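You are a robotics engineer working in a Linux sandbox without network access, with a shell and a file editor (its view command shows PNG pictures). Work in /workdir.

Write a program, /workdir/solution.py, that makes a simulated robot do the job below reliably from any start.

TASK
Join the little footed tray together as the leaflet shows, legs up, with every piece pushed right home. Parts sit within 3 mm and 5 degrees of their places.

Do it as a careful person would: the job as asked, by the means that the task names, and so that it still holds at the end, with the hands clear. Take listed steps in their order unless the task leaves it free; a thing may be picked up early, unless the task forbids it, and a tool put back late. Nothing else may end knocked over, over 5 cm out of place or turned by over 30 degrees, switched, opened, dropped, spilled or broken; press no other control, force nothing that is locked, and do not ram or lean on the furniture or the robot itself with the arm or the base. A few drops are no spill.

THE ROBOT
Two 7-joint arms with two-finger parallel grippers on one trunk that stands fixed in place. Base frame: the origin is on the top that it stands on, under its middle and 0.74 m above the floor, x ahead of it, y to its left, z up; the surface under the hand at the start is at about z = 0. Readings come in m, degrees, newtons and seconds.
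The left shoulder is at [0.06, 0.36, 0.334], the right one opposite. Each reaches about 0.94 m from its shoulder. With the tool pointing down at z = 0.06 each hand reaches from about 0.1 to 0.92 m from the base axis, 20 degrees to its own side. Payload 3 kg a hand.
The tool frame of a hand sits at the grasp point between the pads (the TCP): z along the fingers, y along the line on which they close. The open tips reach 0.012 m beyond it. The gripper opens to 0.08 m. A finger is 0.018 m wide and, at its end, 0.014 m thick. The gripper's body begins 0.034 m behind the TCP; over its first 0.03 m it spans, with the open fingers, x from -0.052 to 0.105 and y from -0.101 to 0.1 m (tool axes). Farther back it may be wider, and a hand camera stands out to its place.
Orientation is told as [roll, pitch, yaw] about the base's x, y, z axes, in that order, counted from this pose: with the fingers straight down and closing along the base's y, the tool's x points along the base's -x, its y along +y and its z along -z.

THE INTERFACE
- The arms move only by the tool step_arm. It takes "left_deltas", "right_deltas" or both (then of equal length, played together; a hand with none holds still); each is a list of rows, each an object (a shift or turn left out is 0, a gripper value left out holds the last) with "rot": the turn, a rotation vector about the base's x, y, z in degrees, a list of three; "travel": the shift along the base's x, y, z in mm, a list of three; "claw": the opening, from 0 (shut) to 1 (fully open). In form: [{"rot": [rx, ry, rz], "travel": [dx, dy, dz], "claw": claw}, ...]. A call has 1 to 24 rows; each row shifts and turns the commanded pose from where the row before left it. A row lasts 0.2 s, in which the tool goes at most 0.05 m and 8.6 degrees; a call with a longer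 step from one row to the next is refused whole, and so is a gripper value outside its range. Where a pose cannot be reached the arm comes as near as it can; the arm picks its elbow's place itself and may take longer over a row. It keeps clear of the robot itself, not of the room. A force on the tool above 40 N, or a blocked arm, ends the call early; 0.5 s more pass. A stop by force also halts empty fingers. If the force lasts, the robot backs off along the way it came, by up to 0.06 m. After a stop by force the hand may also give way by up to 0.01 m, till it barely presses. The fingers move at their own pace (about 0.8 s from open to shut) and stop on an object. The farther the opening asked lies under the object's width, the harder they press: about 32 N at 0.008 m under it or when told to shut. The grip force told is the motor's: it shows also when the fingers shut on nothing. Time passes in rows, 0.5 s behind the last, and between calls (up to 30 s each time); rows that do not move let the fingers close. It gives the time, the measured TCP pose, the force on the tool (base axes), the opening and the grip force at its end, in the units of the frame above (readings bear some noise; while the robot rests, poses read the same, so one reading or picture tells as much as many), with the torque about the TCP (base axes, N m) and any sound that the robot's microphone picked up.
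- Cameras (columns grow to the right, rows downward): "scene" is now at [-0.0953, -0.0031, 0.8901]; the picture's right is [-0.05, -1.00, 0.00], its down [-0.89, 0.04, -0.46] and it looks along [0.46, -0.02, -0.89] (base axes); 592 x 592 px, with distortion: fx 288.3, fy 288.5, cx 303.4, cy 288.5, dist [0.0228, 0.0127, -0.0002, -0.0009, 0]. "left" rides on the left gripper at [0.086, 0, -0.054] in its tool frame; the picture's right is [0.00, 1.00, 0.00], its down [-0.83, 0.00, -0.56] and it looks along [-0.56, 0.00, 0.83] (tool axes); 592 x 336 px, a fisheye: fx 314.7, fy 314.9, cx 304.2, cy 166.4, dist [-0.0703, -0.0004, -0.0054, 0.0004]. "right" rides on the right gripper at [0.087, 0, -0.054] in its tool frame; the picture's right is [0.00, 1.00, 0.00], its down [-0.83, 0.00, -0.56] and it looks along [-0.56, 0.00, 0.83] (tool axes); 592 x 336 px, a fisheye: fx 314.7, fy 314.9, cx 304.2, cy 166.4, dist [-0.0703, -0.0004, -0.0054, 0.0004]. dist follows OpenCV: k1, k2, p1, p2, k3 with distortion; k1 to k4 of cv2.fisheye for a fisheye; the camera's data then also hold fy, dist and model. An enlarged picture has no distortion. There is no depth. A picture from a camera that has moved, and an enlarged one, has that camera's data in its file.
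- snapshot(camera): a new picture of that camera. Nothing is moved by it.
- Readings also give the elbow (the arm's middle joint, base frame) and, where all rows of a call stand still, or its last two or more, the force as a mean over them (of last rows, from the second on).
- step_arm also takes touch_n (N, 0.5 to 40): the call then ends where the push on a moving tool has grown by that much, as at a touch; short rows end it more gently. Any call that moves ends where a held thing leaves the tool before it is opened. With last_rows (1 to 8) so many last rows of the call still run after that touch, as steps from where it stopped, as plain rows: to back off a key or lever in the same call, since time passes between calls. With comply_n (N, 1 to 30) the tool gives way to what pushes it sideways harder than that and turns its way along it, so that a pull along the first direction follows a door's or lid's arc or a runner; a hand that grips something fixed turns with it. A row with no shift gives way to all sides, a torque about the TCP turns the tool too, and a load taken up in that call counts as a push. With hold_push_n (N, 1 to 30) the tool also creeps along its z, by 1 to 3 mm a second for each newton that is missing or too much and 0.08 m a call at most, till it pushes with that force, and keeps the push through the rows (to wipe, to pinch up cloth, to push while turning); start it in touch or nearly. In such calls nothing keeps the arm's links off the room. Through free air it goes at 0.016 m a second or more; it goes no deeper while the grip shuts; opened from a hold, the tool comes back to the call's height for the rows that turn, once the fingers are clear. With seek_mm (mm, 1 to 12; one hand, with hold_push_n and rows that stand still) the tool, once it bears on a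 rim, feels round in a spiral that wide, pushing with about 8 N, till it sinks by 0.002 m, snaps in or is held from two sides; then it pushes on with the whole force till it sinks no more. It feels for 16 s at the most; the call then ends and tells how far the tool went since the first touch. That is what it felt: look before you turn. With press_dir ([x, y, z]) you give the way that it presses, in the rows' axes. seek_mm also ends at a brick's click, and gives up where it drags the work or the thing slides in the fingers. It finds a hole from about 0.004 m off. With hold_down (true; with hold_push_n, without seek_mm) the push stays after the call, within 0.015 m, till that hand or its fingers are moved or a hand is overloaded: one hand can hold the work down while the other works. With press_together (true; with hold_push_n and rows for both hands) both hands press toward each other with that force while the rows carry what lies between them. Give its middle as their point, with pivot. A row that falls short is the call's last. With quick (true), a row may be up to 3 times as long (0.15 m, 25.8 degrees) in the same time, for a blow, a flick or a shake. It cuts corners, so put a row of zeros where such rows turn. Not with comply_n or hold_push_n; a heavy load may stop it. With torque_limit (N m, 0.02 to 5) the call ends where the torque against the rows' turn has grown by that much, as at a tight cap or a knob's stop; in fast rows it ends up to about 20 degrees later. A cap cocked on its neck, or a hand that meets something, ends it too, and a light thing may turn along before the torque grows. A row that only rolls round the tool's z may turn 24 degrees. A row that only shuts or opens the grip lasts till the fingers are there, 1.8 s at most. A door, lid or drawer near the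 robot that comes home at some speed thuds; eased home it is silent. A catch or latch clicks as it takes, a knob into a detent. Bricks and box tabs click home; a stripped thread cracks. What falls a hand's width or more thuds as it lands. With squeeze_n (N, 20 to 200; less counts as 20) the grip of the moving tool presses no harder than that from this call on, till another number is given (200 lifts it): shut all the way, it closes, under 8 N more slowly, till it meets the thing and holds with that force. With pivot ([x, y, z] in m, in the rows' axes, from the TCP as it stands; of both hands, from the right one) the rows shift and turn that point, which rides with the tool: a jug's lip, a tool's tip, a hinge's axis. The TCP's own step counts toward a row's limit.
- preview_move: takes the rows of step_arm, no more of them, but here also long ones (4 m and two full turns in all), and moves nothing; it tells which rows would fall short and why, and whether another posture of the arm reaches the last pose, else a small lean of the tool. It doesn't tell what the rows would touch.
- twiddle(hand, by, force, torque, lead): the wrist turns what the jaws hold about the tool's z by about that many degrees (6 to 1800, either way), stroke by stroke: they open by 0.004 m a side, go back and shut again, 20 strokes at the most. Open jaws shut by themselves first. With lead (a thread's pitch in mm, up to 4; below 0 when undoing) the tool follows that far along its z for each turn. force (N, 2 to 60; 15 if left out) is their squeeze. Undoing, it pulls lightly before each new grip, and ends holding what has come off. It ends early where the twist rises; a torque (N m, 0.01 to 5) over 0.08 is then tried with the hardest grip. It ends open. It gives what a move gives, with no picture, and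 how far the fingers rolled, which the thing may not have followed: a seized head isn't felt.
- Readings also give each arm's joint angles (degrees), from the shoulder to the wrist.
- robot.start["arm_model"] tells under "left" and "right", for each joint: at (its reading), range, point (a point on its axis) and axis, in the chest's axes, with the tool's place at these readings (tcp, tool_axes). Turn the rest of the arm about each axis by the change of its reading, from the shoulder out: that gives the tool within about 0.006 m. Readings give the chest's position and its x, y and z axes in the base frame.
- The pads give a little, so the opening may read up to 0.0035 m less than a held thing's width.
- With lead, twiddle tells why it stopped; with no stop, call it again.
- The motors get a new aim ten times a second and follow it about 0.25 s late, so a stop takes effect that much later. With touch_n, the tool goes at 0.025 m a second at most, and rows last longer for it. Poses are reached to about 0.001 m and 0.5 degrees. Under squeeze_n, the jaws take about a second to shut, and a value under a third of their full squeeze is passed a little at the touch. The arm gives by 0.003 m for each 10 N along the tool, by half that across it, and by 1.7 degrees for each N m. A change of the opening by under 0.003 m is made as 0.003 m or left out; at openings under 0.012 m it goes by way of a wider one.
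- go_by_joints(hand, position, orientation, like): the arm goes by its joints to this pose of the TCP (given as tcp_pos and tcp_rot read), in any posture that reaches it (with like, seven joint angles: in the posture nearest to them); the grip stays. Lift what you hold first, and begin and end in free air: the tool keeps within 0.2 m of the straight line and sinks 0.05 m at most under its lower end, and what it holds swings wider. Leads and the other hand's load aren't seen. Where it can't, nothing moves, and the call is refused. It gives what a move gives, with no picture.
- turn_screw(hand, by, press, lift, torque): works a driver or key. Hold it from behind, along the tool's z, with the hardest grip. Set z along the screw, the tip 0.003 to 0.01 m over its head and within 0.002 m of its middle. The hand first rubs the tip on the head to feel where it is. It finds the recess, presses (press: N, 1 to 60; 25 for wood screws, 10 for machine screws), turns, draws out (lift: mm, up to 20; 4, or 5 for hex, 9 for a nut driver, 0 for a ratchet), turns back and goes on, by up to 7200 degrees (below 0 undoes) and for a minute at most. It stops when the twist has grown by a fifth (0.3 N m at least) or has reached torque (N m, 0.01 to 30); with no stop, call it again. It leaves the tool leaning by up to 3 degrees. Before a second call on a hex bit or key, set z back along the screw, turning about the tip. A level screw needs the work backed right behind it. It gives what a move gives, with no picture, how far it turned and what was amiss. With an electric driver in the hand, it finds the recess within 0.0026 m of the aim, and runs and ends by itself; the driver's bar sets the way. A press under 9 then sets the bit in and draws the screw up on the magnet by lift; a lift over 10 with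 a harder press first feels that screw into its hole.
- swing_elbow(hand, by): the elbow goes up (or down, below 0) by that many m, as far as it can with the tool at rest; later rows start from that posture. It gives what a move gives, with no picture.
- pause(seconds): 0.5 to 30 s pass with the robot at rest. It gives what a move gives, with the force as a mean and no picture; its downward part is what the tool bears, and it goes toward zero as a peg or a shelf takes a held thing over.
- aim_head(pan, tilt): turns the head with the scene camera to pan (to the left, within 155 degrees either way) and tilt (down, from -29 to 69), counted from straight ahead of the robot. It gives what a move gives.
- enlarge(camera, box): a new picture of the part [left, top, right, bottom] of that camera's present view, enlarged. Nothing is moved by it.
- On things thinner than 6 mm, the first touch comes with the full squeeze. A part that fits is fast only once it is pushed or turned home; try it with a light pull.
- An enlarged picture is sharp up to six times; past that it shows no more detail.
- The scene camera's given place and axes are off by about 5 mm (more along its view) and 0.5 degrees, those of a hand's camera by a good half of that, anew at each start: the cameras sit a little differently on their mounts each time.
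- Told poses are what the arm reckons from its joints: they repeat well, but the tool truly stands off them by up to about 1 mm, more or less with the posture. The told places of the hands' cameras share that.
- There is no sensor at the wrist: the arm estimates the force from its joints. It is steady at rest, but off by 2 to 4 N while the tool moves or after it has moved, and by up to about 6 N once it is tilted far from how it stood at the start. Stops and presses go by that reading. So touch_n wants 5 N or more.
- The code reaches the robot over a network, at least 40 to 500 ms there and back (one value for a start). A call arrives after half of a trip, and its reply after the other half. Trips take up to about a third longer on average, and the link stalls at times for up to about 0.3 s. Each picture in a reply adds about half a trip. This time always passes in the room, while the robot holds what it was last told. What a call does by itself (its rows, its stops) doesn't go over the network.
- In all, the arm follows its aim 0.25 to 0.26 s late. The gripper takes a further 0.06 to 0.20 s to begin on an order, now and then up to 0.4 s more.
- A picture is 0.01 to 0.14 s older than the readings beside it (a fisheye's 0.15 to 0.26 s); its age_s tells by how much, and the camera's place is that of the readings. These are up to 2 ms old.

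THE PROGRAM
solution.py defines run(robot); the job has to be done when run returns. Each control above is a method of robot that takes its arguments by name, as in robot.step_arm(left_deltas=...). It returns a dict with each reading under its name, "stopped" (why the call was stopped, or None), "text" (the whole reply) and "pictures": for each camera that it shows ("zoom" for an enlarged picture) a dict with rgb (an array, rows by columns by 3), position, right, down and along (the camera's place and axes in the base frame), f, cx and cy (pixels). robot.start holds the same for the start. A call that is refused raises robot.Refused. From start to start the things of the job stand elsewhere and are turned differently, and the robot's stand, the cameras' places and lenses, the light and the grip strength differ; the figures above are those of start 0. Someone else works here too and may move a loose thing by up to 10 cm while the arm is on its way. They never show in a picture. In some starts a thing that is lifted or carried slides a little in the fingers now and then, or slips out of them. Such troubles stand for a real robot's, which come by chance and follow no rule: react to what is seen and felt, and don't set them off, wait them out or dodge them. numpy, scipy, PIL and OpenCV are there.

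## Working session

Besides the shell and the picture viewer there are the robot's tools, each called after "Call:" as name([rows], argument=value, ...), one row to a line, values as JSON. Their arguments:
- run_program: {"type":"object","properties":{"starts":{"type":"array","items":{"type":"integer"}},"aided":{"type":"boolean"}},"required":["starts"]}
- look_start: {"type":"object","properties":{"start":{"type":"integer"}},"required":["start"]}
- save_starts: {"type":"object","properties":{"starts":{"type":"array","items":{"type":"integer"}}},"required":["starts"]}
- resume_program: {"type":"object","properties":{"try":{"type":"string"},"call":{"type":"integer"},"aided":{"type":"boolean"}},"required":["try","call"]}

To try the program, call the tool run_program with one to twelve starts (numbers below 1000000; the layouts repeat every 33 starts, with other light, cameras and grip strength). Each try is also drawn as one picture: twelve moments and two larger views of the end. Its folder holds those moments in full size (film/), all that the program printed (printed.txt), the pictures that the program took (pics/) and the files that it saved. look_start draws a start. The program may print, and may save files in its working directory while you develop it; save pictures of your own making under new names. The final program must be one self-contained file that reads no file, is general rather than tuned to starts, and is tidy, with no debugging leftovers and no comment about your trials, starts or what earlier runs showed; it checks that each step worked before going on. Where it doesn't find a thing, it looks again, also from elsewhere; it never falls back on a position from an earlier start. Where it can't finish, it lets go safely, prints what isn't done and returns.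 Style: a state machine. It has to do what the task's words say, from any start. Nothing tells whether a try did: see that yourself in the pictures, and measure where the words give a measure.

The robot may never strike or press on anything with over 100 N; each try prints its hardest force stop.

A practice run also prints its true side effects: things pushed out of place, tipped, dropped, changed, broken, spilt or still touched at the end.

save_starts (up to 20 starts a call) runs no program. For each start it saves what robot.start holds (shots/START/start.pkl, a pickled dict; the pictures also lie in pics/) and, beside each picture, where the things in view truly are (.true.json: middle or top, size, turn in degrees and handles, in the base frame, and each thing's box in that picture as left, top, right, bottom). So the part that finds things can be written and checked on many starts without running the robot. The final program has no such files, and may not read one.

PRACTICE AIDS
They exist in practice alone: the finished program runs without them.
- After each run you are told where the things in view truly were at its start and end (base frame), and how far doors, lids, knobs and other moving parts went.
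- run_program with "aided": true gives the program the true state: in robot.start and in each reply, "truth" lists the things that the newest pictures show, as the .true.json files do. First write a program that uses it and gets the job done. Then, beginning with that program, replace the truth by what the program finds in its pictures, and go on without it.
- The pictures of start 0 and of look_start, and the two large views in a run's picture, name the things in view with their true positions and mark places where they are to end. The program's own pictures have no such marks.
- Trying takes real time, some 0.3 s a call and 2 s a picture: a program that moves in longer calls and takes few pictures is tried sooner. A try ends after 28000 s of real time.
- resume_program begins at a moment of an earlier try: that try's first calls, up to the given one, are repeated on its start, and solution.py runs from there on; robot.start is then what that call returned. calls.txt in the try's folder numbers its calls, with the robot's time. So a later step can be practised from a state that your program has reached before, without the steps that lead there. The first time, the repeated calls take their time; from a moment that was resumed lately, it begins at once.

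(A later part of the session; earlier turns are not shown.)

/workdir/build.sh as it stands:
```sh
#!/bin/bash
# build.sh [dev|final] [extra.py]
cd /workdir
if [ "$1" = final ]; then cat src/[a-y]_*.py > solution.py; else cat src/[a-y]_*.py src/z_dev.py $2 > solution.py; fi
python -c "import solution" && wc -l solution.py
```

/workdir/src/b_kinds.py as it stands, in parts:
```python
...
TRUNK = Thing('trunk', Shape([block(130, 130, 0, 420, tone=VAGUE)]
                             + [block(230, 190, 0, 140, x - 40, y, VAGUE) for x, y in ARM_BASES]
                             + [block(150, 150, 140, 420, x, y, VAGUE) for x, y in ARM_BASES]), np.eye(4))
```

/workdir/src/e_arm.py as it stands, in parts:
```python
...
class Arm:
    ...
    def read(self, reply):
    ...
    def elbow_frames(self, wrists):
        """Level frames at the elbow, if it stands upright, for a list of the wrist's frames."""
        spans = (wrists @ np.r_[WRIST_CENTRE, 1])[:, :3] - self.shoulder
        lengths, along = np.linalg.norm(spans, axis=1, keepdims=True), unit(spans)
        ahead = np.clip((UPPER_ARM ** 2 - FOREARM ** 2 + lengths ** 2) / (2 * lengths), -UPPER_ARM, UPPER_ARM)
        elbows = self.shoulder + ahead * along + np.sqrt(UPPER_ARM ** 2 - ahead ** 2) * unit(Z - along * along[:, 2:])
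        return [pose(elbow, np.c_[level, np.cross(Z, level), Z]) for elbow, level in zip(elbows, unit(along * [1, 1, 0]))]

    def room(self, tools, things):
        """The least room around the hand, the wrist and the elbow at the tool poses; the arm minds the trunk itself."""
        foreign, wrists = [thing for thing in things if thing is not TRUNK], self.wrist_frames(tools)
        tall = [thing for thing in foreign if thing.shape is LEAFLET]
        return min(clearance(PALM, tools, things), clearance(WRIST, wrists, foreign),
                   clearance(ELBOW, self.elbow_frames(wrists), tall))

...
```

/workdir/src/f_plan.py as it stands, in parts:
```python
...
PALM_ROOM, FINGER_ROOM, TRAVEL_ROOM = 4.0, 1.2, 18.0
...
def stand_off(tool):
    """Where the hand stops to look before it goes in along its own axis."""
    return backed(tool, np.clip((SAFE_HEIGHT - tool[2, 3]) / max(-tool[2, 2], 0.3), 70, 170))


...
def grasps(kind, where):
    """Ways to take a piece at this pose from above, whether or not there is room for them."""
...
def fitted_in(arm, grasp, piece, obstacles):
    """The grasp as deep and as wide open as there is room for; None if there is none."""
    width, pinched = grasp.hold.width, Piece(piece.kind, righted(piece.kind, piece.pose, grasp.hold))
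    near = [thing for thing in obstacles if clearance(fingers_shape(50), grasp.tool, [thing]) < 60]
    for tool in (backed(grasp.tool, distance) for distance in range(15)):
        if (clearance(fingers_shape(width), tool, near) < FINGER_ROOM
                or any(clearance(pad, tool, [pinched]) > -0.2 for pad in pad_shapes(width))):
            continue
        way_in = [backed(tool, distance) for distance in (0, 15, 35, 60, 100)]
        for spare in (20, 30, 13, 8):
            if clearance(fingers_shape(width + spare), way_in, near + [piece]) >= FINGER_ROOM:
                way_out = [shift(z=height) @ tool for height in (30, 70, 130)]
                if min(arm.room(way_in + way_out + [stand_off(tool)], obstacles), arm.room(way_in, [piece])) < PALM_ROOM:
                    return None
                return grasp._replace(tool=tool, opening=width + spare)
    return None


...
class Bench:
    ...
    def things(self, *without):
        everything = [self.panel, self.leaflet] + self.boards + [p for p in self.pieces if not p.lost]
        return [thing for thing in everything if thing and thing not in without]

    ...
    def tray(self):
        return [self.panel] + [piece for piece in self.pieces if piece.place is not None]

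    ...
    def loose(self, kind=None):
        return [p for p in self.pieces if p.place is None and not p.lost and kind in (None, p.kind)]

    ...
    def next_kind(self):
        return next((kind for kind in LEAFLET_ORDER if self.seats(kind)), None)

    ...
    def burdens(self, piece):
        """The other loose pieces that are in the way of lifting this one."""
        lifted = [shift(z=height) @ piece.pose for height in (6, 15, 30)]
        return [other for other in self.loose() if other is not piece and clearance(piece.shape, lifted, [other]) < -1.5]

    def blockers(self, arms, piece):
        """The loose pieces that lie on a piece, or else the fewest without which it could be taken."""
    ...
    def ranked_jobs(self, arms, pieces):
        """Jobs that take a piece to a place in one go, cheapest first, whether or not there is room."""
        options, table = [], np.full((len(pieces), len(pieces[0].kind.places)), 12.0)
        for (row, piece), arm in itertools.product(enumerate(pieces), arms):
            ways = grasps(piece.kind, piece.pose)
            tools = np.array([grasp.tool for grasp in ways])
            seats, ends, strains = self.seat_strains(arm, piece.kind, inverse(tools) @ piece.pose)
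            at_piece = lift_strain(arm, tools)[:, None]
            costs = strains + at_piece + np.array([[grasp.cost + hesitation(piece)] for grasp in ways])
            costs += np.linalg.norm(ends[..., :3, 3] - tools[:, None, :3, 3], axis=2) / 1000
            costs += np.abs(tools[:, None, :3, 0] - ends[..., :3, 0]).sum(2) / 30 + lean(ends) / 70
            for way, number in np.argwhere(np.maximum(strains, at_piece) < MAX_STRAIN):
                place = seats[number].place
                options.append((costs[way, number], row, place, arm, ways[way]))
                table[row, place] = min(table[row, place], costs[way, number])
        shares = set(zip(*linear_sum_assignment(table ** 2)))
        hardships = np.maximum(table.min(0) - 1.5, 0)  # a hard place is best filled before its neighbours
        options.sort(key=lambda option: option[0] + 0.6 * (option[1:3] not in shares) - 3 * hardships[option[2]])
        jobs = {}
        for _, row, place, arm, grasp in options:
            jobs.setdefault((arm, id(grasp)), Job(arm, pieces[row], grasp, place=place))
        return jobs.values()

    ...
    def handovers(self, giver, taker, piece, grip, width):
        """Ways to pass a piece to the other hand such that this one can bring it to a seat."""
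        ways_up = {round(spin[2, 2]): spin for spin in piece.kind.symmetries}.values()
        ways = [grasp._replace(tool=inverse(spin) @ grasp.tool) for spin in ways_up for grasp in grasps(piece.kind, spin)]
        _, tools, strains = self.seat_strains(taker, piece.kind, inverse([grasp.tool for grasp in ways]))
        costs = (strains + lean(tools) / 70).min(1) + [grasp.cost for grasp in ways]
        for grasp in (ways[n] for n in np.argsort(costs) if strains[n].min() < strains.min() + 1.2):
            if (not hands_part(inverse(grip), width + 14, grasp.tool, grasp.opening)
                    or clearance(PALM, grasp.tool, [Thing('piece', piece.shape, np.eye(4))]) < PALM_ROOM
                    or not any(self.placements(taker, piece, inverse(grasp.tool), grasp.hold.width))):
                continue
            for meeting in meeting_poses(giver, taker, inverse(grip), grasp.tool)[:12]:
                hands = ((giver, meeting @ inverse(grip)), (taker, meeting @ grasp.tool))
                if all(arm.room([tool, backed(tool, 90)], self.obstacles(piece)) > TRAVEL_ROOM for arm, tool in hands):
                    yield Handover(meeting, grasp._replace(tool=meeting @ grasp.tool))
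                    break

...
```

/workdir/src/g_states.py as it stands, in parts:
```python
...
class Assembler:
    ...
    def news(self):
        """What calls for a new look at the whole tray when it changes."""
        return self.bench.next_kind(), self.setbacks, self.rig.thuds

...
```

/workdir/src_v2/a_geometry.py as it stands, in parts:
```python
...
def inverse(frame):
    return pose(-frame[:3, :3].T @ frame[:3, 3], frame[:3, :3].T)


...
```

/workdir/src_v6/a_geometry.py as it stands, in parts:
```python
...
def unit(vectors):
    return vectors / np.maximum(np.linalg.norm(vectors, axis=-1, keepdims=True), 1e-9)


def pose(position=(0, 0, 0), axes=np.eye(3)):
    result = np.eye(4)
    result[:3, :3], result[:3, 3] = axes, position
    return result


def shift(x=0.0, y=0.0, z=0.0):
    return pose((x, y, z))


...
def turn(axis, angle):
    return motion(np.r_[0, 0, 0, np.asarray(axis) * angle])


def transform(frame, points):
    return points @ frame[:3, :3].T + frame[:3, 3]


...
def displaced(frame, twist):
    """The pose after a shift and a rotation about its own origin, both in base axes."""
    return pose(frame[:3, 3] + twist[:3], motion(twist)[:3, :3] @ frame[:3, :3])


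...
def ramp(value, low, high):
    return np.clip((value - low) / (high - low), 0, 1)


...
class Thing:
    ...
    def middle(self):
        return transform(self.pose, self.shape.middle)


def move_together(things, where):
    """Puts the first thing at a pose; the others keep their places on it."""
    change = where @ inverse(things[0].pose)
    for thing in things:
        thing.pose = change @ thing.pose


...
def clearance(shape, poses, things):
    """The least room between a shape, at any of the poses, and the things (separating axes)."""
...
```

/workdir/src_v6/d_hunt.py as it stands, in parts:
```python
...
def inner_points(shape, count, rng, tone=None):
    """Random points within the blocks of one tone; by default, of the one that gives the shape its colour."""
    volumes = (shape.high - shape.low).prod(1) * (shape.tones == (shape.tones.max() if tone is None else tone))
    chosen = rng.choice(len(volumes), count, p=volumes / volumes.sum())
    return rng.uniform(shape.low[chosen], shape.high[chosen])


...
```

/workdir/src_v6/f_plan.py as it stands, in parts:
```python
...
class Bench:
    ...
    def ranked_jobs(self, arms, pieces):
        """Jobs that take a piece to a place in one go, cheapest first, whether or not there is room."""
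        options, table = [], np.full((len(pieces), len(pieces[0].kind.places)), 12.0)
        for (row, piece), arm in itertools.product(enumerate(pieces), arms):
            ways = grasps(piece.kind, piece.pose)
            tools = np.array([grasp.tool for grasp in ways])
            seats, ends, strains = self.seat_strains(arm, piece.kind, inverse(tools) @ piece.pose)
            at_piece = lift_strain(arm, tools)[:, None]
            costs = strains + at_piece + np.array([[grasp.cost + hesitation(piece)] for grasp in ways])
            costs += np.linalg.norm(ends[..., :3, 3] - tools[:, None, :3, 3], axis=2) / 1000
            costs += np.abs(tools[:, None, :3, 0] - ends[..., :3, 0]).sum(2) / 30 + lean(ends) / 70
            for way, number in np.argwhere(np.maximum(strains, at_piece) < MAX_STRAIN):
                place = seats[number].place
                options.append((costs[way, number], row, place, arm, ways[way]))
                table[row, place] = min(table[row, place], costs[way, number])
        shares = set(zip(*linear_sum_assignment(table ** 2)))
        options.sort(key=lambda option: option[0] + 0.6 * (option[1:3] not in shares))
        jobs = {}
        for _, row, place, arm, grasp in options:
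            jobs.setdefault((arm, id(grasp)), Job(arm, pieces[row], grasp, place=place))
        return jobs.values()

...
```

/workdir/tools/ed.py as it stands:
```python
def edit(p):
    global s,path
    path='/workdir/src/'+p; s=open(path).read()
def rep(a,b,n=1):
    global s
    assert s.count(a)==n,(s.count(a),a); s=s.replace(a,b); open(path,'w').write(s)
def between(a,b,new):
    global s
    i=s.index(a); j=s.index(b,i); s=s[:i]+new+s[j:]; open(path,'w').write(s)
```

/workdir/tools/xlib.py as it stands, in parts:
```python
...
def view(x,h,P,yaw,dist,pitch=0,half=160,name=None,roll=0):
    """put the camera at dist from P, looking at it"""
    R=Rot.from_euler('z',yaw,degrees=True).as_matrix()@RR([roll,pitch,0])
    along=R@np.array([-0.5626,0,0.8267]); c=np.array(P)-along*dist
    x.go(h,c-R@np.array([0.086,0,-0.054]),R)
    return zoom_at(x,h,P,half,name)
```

```bash
cd /workdir && cat > /tmp/e1.py <<'EOF'
exec(open('/workdir/tools/ed.py').read())
edit('f_plan.py')
rep('''        hardships = np.maximum(table.min(0) - 1.5, 0)  # a hard place is best filled before its neighbours
        options.sort(key=lambda option: option[0] + 0.6 * (option[1:3] not in shares) - 3 * hardships[option[2]])
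''','''        options.sort(key=lambda option: option[0] + 0.6 * (option[1:3] not in shares))
''')
EOF
python /tmp/e1.py; sed -n '186,245p' runs/029_start57/log.txt | grep -v "pic\|track" | cut -c1-170; sed -n '325,380p' runs/029_start57/log.txt | grep -v "pic" | cut -c1-150 | head -24;  grep -B12 -A3 "does not come up" runs/029_start52/log.txt | cut -c1-200
```

```text
[carry] t=212 cpu=45 
[line_up] t=216 cpu=45 
[insert] t=217 cpu=45 
    l [340.1 192.6 154.8] [  0.4  20.  -92.8] F[-1.4  1.3  0.7] gap 8.2 j[ 14 -13  24] 
      off [-0.07, -0.38, 119.19, -0.09, -0.24, 0.29] view -91
    l [340.  192.9  55.7] [  0.4  20.  -92.8] F[-1.3 -0.4  0.8] gap 8.2 j[10  9 22] 
      off [-0.17, -0.08, 20.09, -0.09, -0.24, 0.29] view -91
    l [339.6 193.1  46.8] [  0.4  20.  -92.8] F[-1.1  0.8  1.1] gap 8.2 j[11 11 21] 
      off [-0.57, 0.12, 11.19, -0.09, -0.24, 0.29] view -91
    l [340.1 192.1  46.8] [  0.4  20.  -93.3] F[-1.   0.9  1.2] gap 8.2 j[11 12 21] 
      off [0.18, -0.89, 11.19, -0.09, -0.24, -0.21] view -92
    l [340.  192.1  41.3] [  0.4  19.9 -93.3] F[-2.5 -0.8  0.6] gap 8.2 j[11 13 20] stopped in row 5 (left hand): the force on the tool changed by as much as was asked; t
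      off [0.08, -0.93, 5.64, -0.19, -0.24, -0.2] view -92
   height left 5.6
[withdraw] t=228 cpu=45 
    l [339.6 193.2  51.1] [  0.4  19.9 -93.3] F[-2.3  0.2 -1.3] gap 8.2 j[10 10 21] 
[carry] t=229 cpu=45 
[line_up] t=231 cpu=45 
[insert] t=232 cpu=45 
    l [340.3 191.6 155.1] [  0.3  20.2 -92.9] F[-1.7 -0.9  0. ] gap 8.2 j[ 14 -13  25] 
      off [0.31, -1.17, 119.56, 0.11, -0.17, 0.28] view -92
    l [340.  191.7  55.7] [  0.3  20.2 -92.9] F[-2.3 -1.1  1.3] gap 8.2 j[10 10 22] 
      off [0.01, -1.07, 20.16, 0.11, -0.17, 0.28] view -92
    l [340.3 191.2  47. ] [  0.3  20.1 -92.9] F[-1.7  0.4  2.7] gap 8.2 j[10 12 21] 
      off [0.31, -1.61, 11.41, 0.01, -0.17, 0.28] view -92
    l [340.1 191.4  46.8] [  0.3  20.1 -93.5] F[-1.7 -0.6  2.7] gap 8.2 j[10 12 21] 
      off [0.41, -1.42, 11.21, 0.01, -0.17, -0.32] view -92
    l [339.6 191.8  41.1] [  0.3  20.  -93.4] F[-1.3  0.8  2.2] gap 8.2 j[10 13 21] stopped in row 5 (left hand): the force on the tool changed by as much as was asked; t
      off [-0.14, -1.06, 5.46, -0.09, -0.16, -0.22] view -92
   height left 5.5
[withdraw] t=243 cpu=45 
    l [339.4 191.6  51. ] [  0.3  20.1 -93.5] F[-1.4  0.6 -1.8] gap 8.2 j[10 10 22] 
[carry] t=244 cpu=45 
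    l [339.5 192.5 133.7] [  0.3  19.8 -93. ] F[-2.4  0.1 -2.2] gap 0.0 j[12 -9 26] stopped in row 4 (left hand): the held thing left the tool; the commanded pose is now 
Setback: the left arm was stopped: stopped in row 4 (left hand): the held thing left the tool; the commanded pose is now the measured one.
[recover] t=245 cpu=45 
    l [338.6 175.6 181. ] [  0.3  19.9 -93. ] F[-2.3  0.9 -1.5] gap 0.0 j[ 16 -17  25] 
[search] t=249 cpu=45 
    straighten left [-57.5, -23.3, -0.4, 129.7, -0.2, 73.6, 0.1] None
    l [339.8 197.6  53.4] [  0.   19.1 -93.3] F[-2.1 -0.7  1.4] gap 8.2 j[27  9  5] 
      off [-0.33, 0.14, 18.81, -0.13, -0.11, 0.02] view -93
    l [340.2 197.2  46.3] [ -0.1  19.1 -93.3] F[-2.4 -0.5  1.5] gap 8.2 j[27 10  4] 
      off [0.02, -0.26, 11.71, -0.13, -0.02, 0.05] view -94
    l [340.1 197.2  46.3] [ -0.1  19.1 -93.3] F[-2.3 -0.5  1.6] gap 8.2 j[27 10  4] 
      off [-0.08, -0.26, 11.71, -0.13, -0.02, 0.05] view -94
    l [339.5 197.5  38.2] [ -0.1  19.2 -93.4] F[-1.7  0.   0.6] gap 8.2 j[27 12  4] stopped in row 7 (left hand): the force on the tool changed by as 
      off [-0.64, 0.08, 3.65, -0.03, -0.02, -0.05] view -94
   height left 3.6
[press] t=377 cpu=54 
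    l [339.8 196.7  36.4] [  0.   18.9 -93.3] F[-2.4 -0.4  0.3] gap 8.2 j[27 12  3] stopped in row 5 (left hand): the force on the tool changed by as 
[release] t=380 cpu=54 
    l [338.7 185.4  68.5] [  0.   18.8 -93.3] F[-1.2  0.8 -1.8] gap 22.1 j[27  6  7] 
   track panel 2 q 0.64 [-0.7 -0.  -0.1 -0.  -0.1 -0.2] sd 0.8
   track panel 2 q 0.64 [-0.7 -0.  -0.1 -0.  -0.1 -0.2] sd 5.0
   track long apron 1 q 0.37 [ 1.4  0.   0.3 -0.   0.   0. ] sd 0.8
   track long apron 1 q 0.47 [-5.2 -0.3 -0.5 -1.4 -2.4  0.1] sd 3.0
   misfit long apron xy 6.2 z -4.5..3.5
Setback: the long apron does not look home.
[recover] t=387 cpu=54 
    l [337.5 155.4 159.8] [  0.1  18.6 -93.2] F[-1.5  0.1 -1.1] gap 79.6 j[ 31 -10  11] 
[search] t=392 cpu=54 
    straighten left [-58.3, -23.4, 0.3, 129.9, -0.1, 73.4, 0.0] None
   track panel 1 q 0.79 [ 0.1  0.6  0.4 -0.  -0.  -0. ] sd 0.8
   pic 72 left
   track leg 1 q 0.69 [-0.1 -0.6 -0.2  0.  -0.  -0.2] sd 0.8
   track leg 1 q 0.70 [-0.1 -0.8 -0.5  0.1 -0.  -0.3] sd 5.0
[grasp] t=703 cpu=73 
    l [541.2 676.9 139. ] [-16.6  43.9  72.1] F[-1.   0.5  2.5] gap 23.8 j[-50  37   7] 
    l [551.  555.6  21.3] [-16.6  43.9  72.1] F[-1.7  0.8 -0.3] gap 23.8 j[-43  42  11] 
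    l [550.9 555.8  21.2] [-16.6  43.9  72.1] F[-1.6  1.  -0.2] gap 15.2 j[-43  42  11] 
    l [551.6 555.9  41.9] [-16.6  43.9  72.1] F[-1.5 -0.6 -2.7] gap 14.8 j[-43  39  11] 
    l [550.9 556.3  21.2] [-16.6  43.9  72.1] F[-0.6  0.9  0.8] gap 14.8 j[-43  42  10] 
    l [551.  556.1  21.2] [-16.6  43.9  72.1] F[-0.6  0.9  1. ] gap 28.9 j[-43  42  10] 
    l [548.5 581.7  45.3] [-16.6  43.9  72.1] F[-1.8 -0.4 -1. ] gap 28.9 j[-44  40   9] 
    l [545.3 614.   76.6] [-16.5  44.   72.1] F[-2.5 -2.  -0.3] gap 80.0 j[-46  38   8] 
Setback: the leg does not come up freely.
[recover] t=722 cpu=73 
    l [542.  649.7 111.3] [-16.5  44.   72.1] F[-2.9 -0.5 -0.4] gap 80.0 j[-48  37   6] 
[search] t=726 cpu=73 
```

```bash
cd /workdir && cat src/c_vision.py src/d_hunt.py
```

```text
# ---------------------------------------------------------------------------------------------
# Pictures, and fitting the models to them
# ---------------------------------------------------------------------------------------------

# Agreements of a fitted thing with the pictures: enough to keep believing in a pose, enough to
# take up a new one, and enough to look no further.
FAINT, SEEN, CLEAR = 0.33, 0.45, 0.58
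MOUNT_DOUBT = np.array([4, 4, 5, 0.5, 0.5, 0.5])  # of a camera's told pose, in its own axes
SHOT_DOUBT = np.array([0.5, 0.5, 0.5, 0.07, 0.07, 0.07])  # what differs from picture to picture


def camera_pose(picture):
    axes = np.transpose([picture[name] for name in ('right', 'down', 'along')])
    return pose(np.array(picture['position']) * 1000, Rotation.from_matrix(axes).as_matrix())


def undistorted(picture):
    """The picture as a pinhole camera would take it: colours, valid pixels, focal length, centre."""
    rgb, focal = picture['rgb'], picture['f']
    centre = np.array([picture['cx'], picture['cy']])
    size, valid = np.array(rgb.shape[1::-1]), np.ones(rgb.shape[:2], np.uint8)
    if picture.get('model') not in ('fisheye', 'radial'):
        return rgb, valid, focal, centre
    fisheye = picture['model'] == 'fisheye'
    border = np.array([90, 24]) * fisheye
    lens = np.array([[focal, 0, centre[0]], [0, picture['fy'], centre[1]], [0, 0, 1]])
    centre = centre + border
    pinhole = np.array([[focal, 0, centre[0]], [0, focal, centre[1]], [0, 0, 1]])
    make_maps = cv2.fisheye.initUndistortRectifyMap if fisheye else cv2.initUndistortRectifyMap
    maps = make_maps(lens, np.array(picture['dist'], float), np.eye(3), pinhole,
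                     tuple(int(n) for n in size + 2 * border), cv2.CV_32FC1)
    rgb = cv2.remap(rgb, *maps, cv2.INTER_CUBIC, borderMode=cv2.BORDER_REPLICATE)
    return rgb, cv2.remap(valid, *maps, cv2.INTER_NEAREST), focal, centre


class View:
    """A picture with its camera's pose. The mount error is shared by all views of a camera."""

    def __init__(self, picture, mount_error, screens=()):
        rgb, valid, self.focal, self.centre = undistorted(picture)
        self.told = camera_pose(picture)
        self.mount_error, self.shot_error = mount_error, np.zeros(6)
        self.screens = list(screens)  # parts of the robot that hide things
        self.valid = cv2.erode(valid, np.ones((7, 7), np.uint8), borderValue=0).astype(np.float32)
        rgb = rgb.astype(np.float32)
        redness = np.log(cv2.GaussianBlur(rgb, (0, 0), 0.8) + 12) @ np.float32([1, -1.6, 0.6])
        counts, steps = np.histogram(redness, 22, (-0.14, 0.08))
        self.image = np.dstack([rgb, redness - np.float32(steps[counts.argmax()] + 0.005)])

    @property
    def pose(self):
        return self.told @ motion(self.mount_error + self.shot_error)

    def project(self, points):
        local = transform(inverse(self.pose), points)
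        return local[..., :2] / np.maximum(local[..., 2:], 1) * self.focal + self.centre

    def rays(self, pixels):
        local = np.c_[(pixels - self.centre) / self.focal, np.ones(len(pixels))]
        return unit(local) @ self.pose[:3, :3].T


def lookup(image, pixels, border=cv2.BORDER_CONSTANT):
    """The image's values at an array (rows, columns, 2) of pixel positions."""
    if not pixels.size:
        return np.zeros(pixels.shape[:2] + image.shape[2:])
    return cv2.remap(image, pixels.astype(np.float32), None, cv2.INTER_LINEAR, borderMode=border)


class Edges:
    """The edge points of some things that a view can see, and the picture's edges near each."""

    PEAKS = 8

    def __init__(self, view, things, scenery):
        self.view, self.things = view, things
        points = np.concatenate([transform(t.pose, t.shape.points) for t in things])
        tangents = np.concatenate([t.shape.tangents @ t.pose[:3, :3].T for t in things])
        owners = np.concatenate([np.full(len(t.shape.points), n) for n, t in enumerate(things)])
        slacks = np.array([t.shape.slack for t in things])[owners]
        solids = things + [t for t in scenery if t not in things] + view.screens
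        eye = view.pose[:3, 3]
        ranges, rays = np.linalg.norm(points - eye, axis=1), unit(points - eye)
        across = np.cross(rays, tangents)
        seen = (lookup(view.valid, view.project(points)[None])[0] > 0.99) & (rays @ view.pose[:3, 2] > 0.3)
        seen &= (np.linalg.norm(across, axis=1) > 0.2) & (points[:, 2] > -3)
        seen[seen] = cast(eye, rays[seen], solids)[0] > (ranges - slacks)[seen]
        self.points, self.tangents, self.owners = points[seen], tangents[seen], owners[seen]
        across = unit(across[seen])
        self.pixels = view.project(self.points)
        along = unit(view.project(self.points + 0.1 * self.tangents) - self.pixels)
        normal = along[:, ::-1] * [1, -1]
        scale = ((view.project(self.points + 0.1 * across) - self.pixels) * normal).sum(1, keepdims=True) * 10
        stride = np.hypot(1, 0.25 * scale)  # a pixel, or more where rounded corners show up close
        self.along, self.normal = along * stride, normal * stride
        self.gradient = across * scale / stride  # strides along the normal for each mm of shift
        self.tones = [cast(eye, view.rays(self.pixels + side * self.normal), solids)[1] for side in (-2, 2)]
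        self.offsets = self.strengths = None

    def jacobian(self, frame):
        """Strides that each point moves along its normal for a twist about the given frame."""
        moments = np.radians(np.cross(self.points - frame[:3, 3], self.gradient))
        return np.c_[self.gradient @ frame[:3, :3], moments @ frame[:3, :3]]

    def scan(self, reach):
        """Finds the strongest edges along each normal; those with the wrong colours count less."""
        steps = np.arange(-int(reach) - 4, int(reach) + 4.1, 0.5)
        line = self.pixels[:, None] + self.normal[:, None] * steps[:, None]
        profile = np.mean([lookup(self.view.image, line + side * self.along[:, None], cv2.BORDER_REPLICATE)
                           for side in (-2, -1, 0, 1, 2)], 0)
        rgb, redness = profile[..., :3], profile[..., 3]
        slope = np.linalg.norm(rgb[:, 7:-4] - rgb[:, 4:-7], axis=2)
        slope = (slope[:, 1:] + slope[:, :-1]) / 2
        left, middle, right = slope[:, :-2], slope[:, 1:-1], slope[:, 2:]
        offsets = steps[7:-7] + 0.25 * (left - right) / np.minimum(left - 2 * middle + right, -1e-6)
        contrast = middle / (rgb[:, 7:-7].mean(2) + 40)
        strengths = contrast ** 2 / (contrast ** 2 + 0.13 ** 2) * (middle > left) * (middle >= right)
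        before, after = redness[:, 2:-12], redness[:, 12:-2]
        first, second = (tone[:, None] for tone in self.tones)
        fitting = np.select(
            [np.abs(first - second) == 1, np.maximum(first, second) == RED, first + second == PLAIN],
            [ramp((before - after) * (first - second), -0.03, 0.08), ramp(np.maximum(before, after), 0.03, 0.14),
             1 - ramp(np.maximum(before, after), 0.08, 0.2)], 1.0)
        strengths = strengths * (0.12 + 0.88 * fitting)
        best = np.argsort(-strengths, axis=1)[:, :self.PEAKS]
        self.offsets, self.strengths = (np.take_along_axis(a, best, 1) for a in (offsets, strengths))

    def likelihoods(self, moved, blur):
        return self.strengths * np.exp(-0.5 * np.minimum(((self.offsets - moved[:, None]) / blur) ** 2, 60))


class Shifting:
    """Unknown: a rigid motion of some things, with its doubt along and about the frame's axes."""

    def __init__(self, things, doubt, frame=None):
        self.things, self.doubt, self.value = things, np.array(doubt, float), np.zeros(6)
        self.frame = shift(*things[0].middle) if frame is None else frame

    def jacobian(self, edges):
        moved = np.array([thing in self.things for thing in edges.things])[edges.owners]
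        return edges.jacobian(self.frame) * moved[:, None] if moved.any() else None

    def advance(self, step):
        change = self.frame @ motion(step) @ inverse(self.frame)
        for thing in self.things:
            thing.pose = change @ thing.pose
        self.frame, self.value = change @ self.frame, self.value + step


class CameraError:
    """Unknown: the error of a camera's mount or of a single shot (value is that very array)."""

    def __init__(self, value, doubt):
        self.value, self.doubt = value, np.array(doubt, float)

    def jacobian(self, edges):
        view = edges.view
        return -edges.jacobian(view.pose) if self.value is view.mount_error or self.value is view.shot_error else None

    def advance(self, step):
        self.value += step


def climb(score, starts, steps, rounds, rng):
    """Random hill climbing from many starts at once; gives the results, best first."""
    for number in range(rounds):
        noise = rng.normal(size=(len(starts), 12, 6)) * steps * 0.82 ** number
        noise *= rng.random(noise.shape) < 0.6
        noise[:, 0] = 0
        trials = starts[:, None] + noise
        scores = score(trials.reshape(-1, 6)).reshape(len(starts), -1)
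        starts = trials[np.arange(len(starts)), scores.argmax(1)]
    return starts[np.argsort(-scores.max(1))]


def visible_edges(views, things, scenery):
    return [edges for edges in (Edges(view, things, scenery) for view in views) if len(edges.points)]


def search(views, things, scenery, unknown, share):
    """Finds the best value of one unknown within a share of its doubt."""
    rng, spread, terms = np.random.default_rng(0), unknown.doubt * share, []
    for edges in visible_edges(views, things, scenery):
        jacobian = unknown.jacobian(edges)
        if jacobian is None:
            continue
        reach = int(np.clip(2.5 * np.percentile(np.linalg.norm(jacobian * spread, axis=1), 85), 4, 70))
        edges.scan(reach)
        chosen = rng.permutation(len(jacobian))[:350]
        table = np.transpose([edges.likelihoods(np.full(len(jacobian), step), max(1, reach / 16)).max(1)
                              for step in range(-reach, reach + 1)])
        terms.append((jacobian[chosen], np.pad(table[chosen], ((0, 0), (1, 1))), reach))
    if not terms:
        return

    def score(steps):
        total = sum(table[np.arange(len(table)), np.clip(steps @ jacobian.T + reach + 1.5, 0, 2 * reach + 2)
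                          .astype(int)].mean(1) for jacobian, table, reach in terms)
        return total / len(terms) - 0.004 * (((steps + unknown.value) / unknown.doubt) ** 2).sum(1)

    starts = np.r_[np.zeros((1, 6)), rng.normal(size=(2500, 6)) * spread * rng.uniform(0.2, 1.3, (2500, 1))]
    starts = starts[np.argsort(-score(starts))[:24]]
    unknown.advance(climb(score, starts, spread * 0.4, 14, rng)[0])


def refine(views, things, scenery, unknowns, blurs=(1.5, 0.8)):
    """Adjusts all the unknowns together, each edge point drawn to the picture's edges near it."""
    stiffness = np.concatenate([unknown.doubt for unknown in unknowns]) ** -2.0
    for blur in blurs:
        terms = []
        for edges in visible_edges(views, things, scenery):
            edges.scan(3 * blur + 1)
            parts = [(n, unknown.jacobian(edges)) for n, unknown in enumerate(unknowns)]
            parts = [(np.arange(6) + 6 * n, jacobian) for n, jacobian in parts if jacobian is not None]
            if parts:
                terms.append((edges, np.concatenate([p[0] for p in parts]), np.hstack([p[1] for p in parts])))
        values, step = np.concatenate([unknown.value for unknown in unknowns]), np.zeros(len(stiffness))
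        for width in np.linspace(blur, 0.6 * blur, 6):
            matrix, vector = np.diag(stiffness), -stiffness * values
            for edges, columns, jacobian in terms:
                shares = edges.likelihoods(jacobian @ step[columns], width)
                shares /= shares.sum(1, keepdims=True) + 0.25
                matrix[np.ix_(columns, columns)] += jacobian.T * shares.sum(1) @ jacobian
                vector[columns] += jacobian.T @ (shares * edges.offsets).sum(1)
            step = np.linalg.solve(matrix, vector)
        for unknown, part in zip(unknowns, step.reshape(-1, 6)):
            unknown.advance(part)


def agreement(views, things, scenery):
    """How well the pictures show the things at their poses, 0 to 1; edges of each direction count alike."""
    matches, directions = [], []
    for edges in visible_edges(views, things, scenery):
        edges.scan(3)
        matches.append(edges.likelihoods(np.zeros(len(edges.points)), 1.1).max(1))
        directions.append(np.abs(edges.tangents @ things[0].pose[:3, :3]).argmax(1))
    if not matches:
        return 0.0
    matches, directions = np.concatenate(matches), np.concatenate(directions)
    counts, sums = np.bincount(directions, minlength=3), np.bincount(directions, matches, 3)
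    weights = np.minimum(counts, 15 * len(views))
    return float(weights @ (sums / np.maximum(counts, 1)) / max(weights.sum(), 15))


def exposure(views, thing, scenery):
    """How much of the thing the views should show: edge points seen, for each that it has."""
    sharp = sum(ramp(np.linalg.norm(edges.gradient, axis=1), 0.3, 0.8).sum()
                for edges in visible_edges(views, [thing], scenery))
    return sharp / len(thing.shape.points)


def fit(views, things, scenery, unknown):
    """Searches and refines one unknown."""
    for share in (1.0, 0.3):
        search(views, things, scenery, unknown, share)
    refine(views, things, scenery, [unknown])


def track(views, things, scenery, doubt, frame=None):
    """Moves the things together to where the pictures show them; gives their agreement."""
    fit(views, things, scenery, Shifting(things, doubt, frame))
    return agreement(views, things, scenery)


def follow(views, things, scenery, doubts, frame=None):
    """Tracks things that have most likely stayed put: a wider doubt has to fit clearly better."""
    before, results = things[0].pose, []
    for rank, doubt in enumerate(doubts):
        quality = track(views, things, scenery, doubt, frame)
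        if rank == 0 or quality > SEEN:
            results.append((quality - 0.06 * rank, quality, things[0].pose))
        move_together(things, before)
    _, quality, where = max(results, key=lambda result: result[0])
    if quality > FAINT:
        move_together(things, where)
    return quality


def adjust(views, things, scenery, mounts):
    """Fits the cameras' mounts and the poses of some standing things to all the views together."""
    for thing in things:
        thing.pose = levelled(thing.pose)
    for view in views:
        fit([view], things, scenery, CameraError(view.shot_error, (9, 9, 6, 0.6, 0.6, 0.8)))
    unknowns = [CameraError(mount, MOUNT_DOUBT) for mount in mounts]
    unknowns += [CameraError(view.shot_error, SHOT_DOUBT) for view in views]
    unknowns += [Shifting([thing], (30, 30, 0.05, 0.02, 0.02, 5)) for thing in things]
    refine(views, things, scenery, unknowns, (3.0, 2.0, 1.2, 0.8))


# ---------------------------------------------------------------------------------------------
# Finding a thing whose pose is not known
# ---------------------------------------------------------------------------------------------

STANDING_DOUBT = np.array([6, 6, 1.0, 0.2, 0.2, 2])  # of a thing that stands flat on the table
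LOOSE_DOUBT = np.array([3, 3, 3, 5, 2.5, 2])  # of a piece that lies anyhow; x runs along the piece


class Clues:
    """What a view shows beyond the known things: red (or grey) patches, edges with their directions,
    and bare wood in front of red things."""

    def __init__(self, view, known, red):
        self.view = view
        height, width = view.valid.shape
        pixels = np.stack(np.meshgrid(np.arange(0, width, 2), np.arange(0, height, 2)), -1) + 0.5
        rays, eye = view.rays(pixels.reshape(-1, 2)), view.pose[:3, 3]

        def mask(flags):
            coarse = cv2.dilate(flags.reshape(pixels.shape[:2]).astype(np.float32), np.ones((3, 3)))
            return cv2.resize(coarse, (width, height))

        unhidden = view.valid * (1 - mask(np.isfinite(cast(eye, rays, view.screens)[0])))
        rgb, tones = cv2.GaussianBlur(view.image[..., :3], (0, 0), 1.0), cast(eye, rays, known)[1]
        redness, greyness = ramp(view.image[..., 3], 0.05, 0.2), ramp((rgb[..., 2] + 1) / (rgb[..., 0] + 12), 0.72, 0.84)
        colour = (2 * (redness if red else greyness) - 1) * (1 - mask(tones > PLAIN))
        bare = (1 - redness) * (1 - greyness) * ramp(rgb[..., 1], 50, 90) * (1 - mask(tones == PLAIN))
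        across, down = (np.gradient(rgb, axis=axis) / (rgb.mean(2, keepdims=True) + 40) for axis in (1, 0))
        xx, yy, xy = (across * across).sum(2), (down * down).sum(2), (across * down).sum(2)
        lines = np.dstack([yy - xx, -2 * xy]) / (xx + yy + 0.04 ** 2)[..., None]
        novel = np.ones_like(unhidden)
        for edges in visible_edges([view], known, []) if known else []:
            for pixel, along in zip(edges.pixels, edges.along):
                cv2.line(novel, *(tuple(int(n) for n in pixel + side * along) for side in (-9, 9)), 0.0, 5)
        self.map = cv2.GaussianBlur(np.dstack([colour, lines * novel[..., None], bare]).astype(np.float32)
                                    * unhidden[..., None], (0, 0), 1.5)

    def edge_samples(self, count, rng):
        """Pairs of rays through random edge pixels and their neighbours along the edge."""
        weights = np.linalg.norm(self.map[..., 1:3], axis=2) ** 3 + 1e-9
        weights *= 0.05 + (cv2.dilate(self.map[..., ::3].max(2), np.ones((7, 7))) > 0.5)
        rows, columns = np.unravel_index(rng.choice(weights.size, count, p=weights.ravel() / weights.sum()),
                                         weights.shape)
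        angles = np.arctan2(self.map[rows, columns, 2], self.map[rows, columns, 1]) / 2
        pixels = np.c_[columns, rows]
        return self.view.rays(pixels), self.view.rays(pixels + np.c_[np.cos(angles), np.sin(angles)])

    def support(self, inner, bare, starts, ends):
        """Evidence for each of many poses, given points in its body and its bare parts, and bits of its edges."""
        pixels = self.view.project(starts)
        along = unit(self.view.project(ends) - pixels)
        lines = lookup(self.map, pixels)
        score = 1.5 * (lines[..., 1] * (2 * along[..., 0] ** 2 - 1)
                       + lines[..., 2] * 2 * along[..., 0] * along[..., 1]).mean(1)
        score += lookup(self.map, self.view.project(bare))[..., 3].sum(1) / max(bare.shape[1], 1)
        return score + lookup(self.map, self.view.project(inner))[..., 0].mean(1)


def inner_points(shape, count, rng, tone=None):
    """Random points within the blocks of one tone; by default, of the one that gives the shape its colour."""
    volumes = (shape.high - shape.low).prod(1) * (shape.tones == (shape.tones.max() if tone is None else tone))
    chosen = rng.choice(len(volumes), count, p=volumes / volumes.sum())
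    return rng.uniform(shape.low[chosen], shape.high[chosen])


def guesses(views, thing, known, centre, radius, count=12):
    """Likely poses of a thing within a radius of a point. Pieces may lie anyhow, others stand flat."""
    rng, shape, loose = np.random.default_rng(0), thing.shape, isinstance(thing, Piece)
    clues = [Clues(view, known, RED in shape.tones) for view in views]
    model = lengthwise(thing)
    near = [other for other in known if loose and np.linalg.norm(other.middle - centre) < radius + 150]
    chosen = rng.choice(len(shape.points), 90)
    bare = inner_points(shape, 16, rng, PLAIN) if loose and thing.kind.footed else np.zeros((0, 3))
    inner, bare, corners, starts, ends = (
        transform(inverse(model), points) for points in
        (inner_points(shape, 50, rng), bare, shape.corners, shape.points[chosen], (shape.points + shape.tangents)[chosen]))

    def placed(states, points):
        axes = Rotation.from_euler('xyz', states[:, 3:], degrees=True).as_matrix()
        return (points @ axes.transpose(0, 2, 1) + states[:, None, :3]).astype(np.float32)

    def score(states):
        sets = [placed(states, points) for points in (inner, bare, starts, ends)]
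        bottom = placed(states, corners)[..., 2].min(1)
        sunk, afloat, overlap = np.maximum(-2 - bottom, 0), np.maximum(bottom - 20, 0), within(sets[0], near).mean(1)
        return np.mean([clue.support(*sets) for clue in clues], 0) - 0.1 * sunk - 0.003 * afloat - 2 * overlap

    seeds = []
    for clue in clues:
        number = 60000 // len(clues)
        states, eye = np.zeros((number, 6)), clue.view.pose[:3, 3]
        if loose:
            rolled, propped = rng.random((2, number)) < 0.35
            states[:, 3] = 90 * rng.integers(4, size=number) + rolled * rng.uniform(-45, 45, number)
            states[:, 4] = rng.choice([0, 0, 15, 50], number) * rng.uniform(-1, 1, number)
            if thing.kind.long_axis is Z:
                states[:, 4] += rng.choice([0, -90, 90], number, p=[0.8, 0.1, 0.1])
            states[:, 2] = np.where(propped, rng.exponential(30, number), rng.choice([0, 8, 16, 20], number))
        states[:, 2] -= placed(states * [0, 0, 0, 1, 1, 1], corners)[..., 2].min(1)
        pick = rng.integers(len(starts), size=number)
        tilts = Rotation.from_euler('xyz', states[:, 3:], degrees=True)
        spot, tangent = tilts.apply(starts[pick]), tilts.apply((ends - starts)[pick])
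        hit, beside = (eye + rays * ((states[:, 2] + spot[:, 2] - eye[2]) / np.minimum(rays[:, 2], -0.05))[:, None]
                       for rays in clue.edge_samples(number, rng))
        states[:, 5] = heading((beside - hit).T) - heading(tangent.T) + rng.choice([0, 180], number)
        states[:, :2] = (hit - Rotation.from_euler('z', states[:, 5:], degrees=True).apply(spot))[:, :2]
        seeds.append(states[np.linalg.norm(states[:, :2] - centre[:2], axis=1) < radius])
    seeds = rng.permutation(np.concatenate(seeds))[:15000]
    if not len(seeds):
        return []
    steps = np.array([6, 6, 5, 12, 7, 5]) if loose else np.array([10, 10, 0, 0, 0, 3])
    found = []
    for state in climb(score, seeds[np.argsort(-score(seeds))[:120]], steps, 14, rng):
        where = pose(state[:3], Rotation.from_euler('xyz', state[3:], degrees=True).as_matrix()) @ inverse(model)
        if len(found) < count and not any(coincide(thing, where, other) for other in found):
            found.append(where)
    return found


def lengthwise(thing):
    """The frame, in the thing's own, that lies at its middle with x along its length."""
    return shift(*thing.shape.middle) @ swing(X, thing.kind.long_axis if isinstance(thing, Piece) else X)


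def coincide(thing, first, second, distance=8.0, angle=10.0):
    """Whether two poses of a thing look alike, given its symmetry."""
    symmetries = thing.kind.symmetries if isinstance(thing, Piece) else HALF_TURNS[:1 + (thing.shape is PANEL)]
    middle = shift(*thing.shape.middle)
    return any((apart(first @ spin @ middle, second @ middle) < (distance, angle)).all() for spin in symmetries)


def hunt(views, thing, known, centre, radius):
    """Puts the thing at the best pose that the views offer and gives its agreement with them."""
    best, best_pose = 0.0, thing.pose
    for where in guesses(views, thing, known, centre, radius):
        thing.pose = where
        if isinstance(thing, Piece):
            quality = track(views, [thing], known, LOOSE_DOUBT, where @ lengthwise(thing))
        else:
            quality = track(views, [thing], known, STANDING_DOUBT)
        if quality > best and clearance(thing.shape, thing.pose, known) > -5:
            best, best_pose = quality, thing.pose
    thing.pose = best_pose
    return best
```

```bash
cd /workdir && ./build.sh final && awk 'length>120{print FILENAME":"FNR": "length}' src/[a-y]*.py; python - <<'EOF'
import ast,re,collections
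s=open('/workdir/solution.py').read(); t=ast.parse(s)
names=collections.Counter(re.findall(r'\w+',s))
for n in ast.walk(t):
    if isinstance(n,(ast.FunctionDef,ast.ClassDef)) and names[n.name]<2: print('unused',n.name)
    if isinstance(n,ast.Name) and isinstance(n.ctx,ast.Store) and names[n.id]<2: print('unused',n.id)
    if isinstance(n,ast.Attribute) and isinstance(n.ctx,ast.Store) and names[n.attr]<2: print('unused',n.attr)
    if isinstance(n,ast.alias) and names[(n.asname or n.name)]<2: print('unused',n.name)
    if isinstance(n,ast.FunctionDef):
        used={x.id for x in ast.walk(n) if isinstance(x,ast.Name) and isinstance(x.ctx,ast.Load)}
        for a in n.args.args:
            if a.arg not in used and a.arg!='self': print('arg',n.name,a.arg)
        for x in ast.walk(n):
            if isinstance(x,ast.Name) and isinstance(x.ctx,ast.Store) and x.id not in used and x.id!='_': print('local',n.name,x.id)
EOF
python -m pyflakes solution.py 2>&1 | head
```

```text
2037 solution.py
src/d_hunt.py:27: 121
src/d_hunt.py:78: 123
src/e_arm.py:108: 122
src/f_plan.py:92: 121
src/f_plan.py:248: 121
src/f_plan.py:337: 122
python3.13: No module named pyflakes
```

```bash
cd /workdir && cat runs/0[12]*/log.txt | grep "^Setback" | sed 's/[0-9]\+/N/g; s/left\|right/S/g; s/long apron\|short apron\|foot runner\|stretcher\|leg/P/' | cut -c1-100 | sort | uniq -c | sort -rn; grep -l "Setback: the [a-z ]* is not where it was" runs/0[12]*/log.txt
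```

```text
     81 Setback: no hand can take a P.
     80 Setback: the S arm was stopped: test drop of a P.
     37 Setback: the tray is not where it was.
     27 Setback: the S arm was stopped: stopped in row N (S hand): the held thing S the tool; the commanded 
     22 Setback: the P is not where it was.
     21 Setback: there is no spot for the P.
     15 Setback: the P did not go in.
      9 Setback: a P is not found.
      5 Setback: the P is not in the fingers as it was.
      4 Setback: the fingers missed the P.
      3 Setback: the fingers met something on the way to the P.
      3 Setback: the P does not come up freely.
      2 Setback: the S arm fell short.
      2 Setback: a joined P is not where it was.
      1 Setback: the S arm was stopped: stopped in row N (S hand): the arm was blocked (upper arm on somethi
      1 Setback: the S arm was stopped: it fell short.
      1 Setback: the P does not look home.
      1 Setback: step_arm was refused: row N steps farther than a row can; nothing moved.
runs/014_start0/log.txt
runs/016_start4/log.txt
runs/019_start1/log.txt
runs/019_start3/log.txt
runs/022_start8/log.txt
runs/024_start18/log.txt
runs/024_start25/log.txt
runs/024_start26/log.txt
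runs/025_start31/log.txt
runs/025_start33/log.txt
runs/025_start35/log.txt
```

```bash
cd /workdir && for r in 022_start8 024_start25 025_start33 025_start35 024_start18 024_start26; do echo == $r; grep -m1 -B7 "Setback: the [a-z ]* is not where it was" runs/$r/log.txt | grep -v "pic " | cut -c1-130; done
```

```text
== 022_start8
   track short apron 1 q 0.17 [ 0.6 -0.1  1.4  0.   0.   0. ] sd 0.8
[choose] t=482 cpu=84 
[approach] t=482 cpu=84 left short apron cost 0.00 open 28 place None
   track short apron 1 q 0.26 [-0.3 -0.8  1.3 -0.   0.  -0. ] sd 0.8
   track short apron 1 q 0.29 [-0.7 -0.8  1.4 -0.1  0.   0.8] sd 5.0
   hunt short apron q 0.46 [658.2 213.4  36.1] [-4.7 -5.6 86. ] 1.3s
Setback: the short apron is not where it was.
== 024_start25
Joined a foot runner.
[choose] t=564 cpu=28 
    straighten left [-59.2, -23.5, 0.9, 130.0, 0.4, 73.3, -0.6] None
[approach] t=571 cpu=28 right foot runner cost 0.00 open 41 place 1
   track foot runner 1 q 0.09 [ 0.9 -0.6 -0.2 -0.   0.  -0.1] sd 0.8
   track foot runner 1 q 0.76 [ 1.5 -1.8 -0.1 -0.  -0.   8.4] sd 5.0
Setback: the foot runner is not where it was.
== 025_start33
   track leg 1 q 0.06 [-0.8  0.9  0.2 -0.  -0.   0. ] sd 0.8
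   track leg 1 q 0.09 [1.1 3.4 1.5 0.1 1.2 0.9] sd 3.0
[choose] t=506 cpu=44 
[approach] t=521 cpu=44 left leg cost 0.30 open 36 place 0
   track leg 1 q 0.29 [ 1.   0.1 -0.1  0.   0.   0.2] sd 0.8
   track leg 1 q 0.75 [ 3.  -1.4  0.9  0.1  0.1  5.7] sd 5.0
Setback: the leg is not where it was.
== 025_start35
   track foot runner 1 q 0.77 [-0.3 -0.8  0.1 -0.   0.1  0.1] sd 0.8
   track foot runner 1 q 0.78 [-0.3 -0.9  0.2 -1.1  0.3  0.3] sd 3.0
[choose] t=312 cpu=32 
[approach] t=312 cpu=32 left short apron cost 0.00 open 28 place 1
   track short apron 1 q 0.75 [-0.2 -2.5  0.   0.   0.   0.1] sd 0.8
   track short apron 1 q 0.76 [-0.2 -2.6 -0.1  0.   0.   0.1] sd 5.0
Setback: the short apron is not where it was.
== 024_start18
    l [431.9 372.3  41.7] [  -1.2   -0.2 -101.4] F[-0.3  1.2 -1.4] gap 21.2 j[-4 14  2] 
[carry] t=790 cpu=47 
[line_up] t=795 cpu=47 
   track panel 11 q 0.25 [-0.2 -0.3  0.6 -0.  -0.  -0.2] sd 0.8
   track panel 11 q 0.26 [ 5.7 -3.8 -1.4  0.1  0.  -5.6] sd 5.0
   hunt  q 0.19 [551.2 -61.7  65.7] [-0.2 -0.2 86.3] 1.4s
Setback: the tray is not where it was.
== 024_start26
[carry] t=493 cpu=47 
    r [419.   10.7 154.9] [ 0.3  0.4 98.1] F[-1.5 -1.9 -0.4] gap 8.0 j[-6 18 51] stops so far: 1, the hardest at 50 N
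[line_up] t=499 cpu=47 
   track panel 4 q 0.05 [-0.2  0.6  0.2  0.  -0.   0.1] sd 0.8
   track panel 4 q 0.05 [-0.3  0.6  0.1 -0.  -0.   0.1] sd 5.0
   hunt  q 0.00 [521.3  26.4  25.6] [0.  0.  8.2] 1.1s
Setback: the tray is not where it was.
```

```bash
cd /workdir && cat > /tmp/e1.py <<'EOF'
exec(open('/workdir/tools/ed.py').read())
edit('d_hunt.py')
rep('''        redness, greyness = ramp(view.image[..., 3], 0.05, 0.2), ramp((rgb[..., 2] + 1) / (rgb[..., 0] + 12), 0.72, 0.84)
''','''        redness = ramp(view.image[..., 3], 0.05, 0.2)
        greyness = ramp((rgb[..., 2] + 1) / (rgb[..., 0] + 12), 0.72, 0.84)
''')
rep('''    inner, bare, corners, starts, ends = (
        transform(inverse(model), points) for points in
        (inner_points(shape, 50, rng), bare, shape.corners, shape.points[chosen], (shape.points + shape.tangents)[chosen]))
''','''    inner, starts = inner_points(shape, 50, rng), shape.points[chosen]
    inner, bare, corners, starts, ends = (transform(inverse(model), points) for points in
                                          (inner, bare, shape.corners, starts, starts + shape.tangents[chosen]))
''')
edit('e_arm.py')
rep('''        return [pose(elbow, np.c_[level, np.cross(Z, level), Z]) for elbow, level in zip(elbows, unit(along * [1, 1, 0]))]
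''','''        levels = unit(along * [1, 1, 0])
        return [pose(elbow, np.c_[level, np.cross(Z, level), Z]) for elbow, level in zip(elbows, levels)]
''')
edit('f_plan.py')
rep('''                way_out = [shift(z=height) @ tool for height in (30, 70, 130)]
                if min(arm.room(way_in + way_out + [stand_off(tool)], obstacles), arm.room(way_in, [piece])) < PALM_ROOM:
''','''                ways = way_in + [stand_off(tool)] + [shift(z=height) @ tool for height in (30, 70, 130)]
                if min(arm.room(ways, obstacles), arm.room(way_in, [piece])) < PALM_ROOM:
''')
rep('''        return [other for other in self.loose() if other is not piece and clearance(piece.shape, lifted, [other]) < -1.5]
''','''        return [other for other in self.loose()
                if other is not piece and clearance(piece.shape, lifted, [other]) < -1.5]
''')
rep('''        ways = [grasp._replace(tool=inverse(spin) @ grasp.tool) for spin in ways_up for grasp in grasps(piece.kind, spin)]
''','''        ways = [grasp._replace(tool=inverse(spin) @ grasp.tool)
                for spin in ways_up for grasp in grasps(piece.kind, spin)]
''')
EOF
python /tmp/e1.py; awk 'length>120{print FILENAME":"FNR": "length}' src/[a-y]*.py
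cat > tools/move_harness.py <<'EOF'

_MAX=24
def _setup(A):
    """test harness: makes the belief about the tray or a board stale, as if someone had moved it"""
    seed=int(abs(A.rig.scene_pose[:3,3]).sum()*1e4)%100000+int(A.rig.lenses['scene']['rgb'].sum()%1000)
    rng=np.random.default_rng(seed); picks=set(rng.choice(12,3,replace=False)); f=A.choose
    def choose():
        b=A.bench; k=len(b.tray())-1
        if k in picks and (not k or A.inspected==A.news()) and b.next_kind():
            picks.discard(k)
            groups=[b.tray()]+[g for g in map(b.stocked,b.boards) if any(p.kind is b.next_kind() for p in g[1:])]
            g=groups[0] if rng.random()<0.5 else groups[-1]
            for _ in range(300):
                d=rng.uniform(40,100); a=rng.uniform(0,360); r=rng.uniform(-20,20)
                T=displaced(g[0].pose,np.r_[turn(Z,a)[:3,0]*d,0,0,r])
                if clearance(g[0].shape,shift(z=1)@T,[t for t in b.things(*g)+[TRUNK] if t.middle[2]<200 or t is TRUNK])>3:
                    move_together(g,T); print('Setback: STALE',g[0].name,len(g),round(d),round(a),round(r)); break
        return f()
    A.choose=choose
EOF
./build.sh dev tools/move_harness.py
```

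```text
2146 solution.py
```

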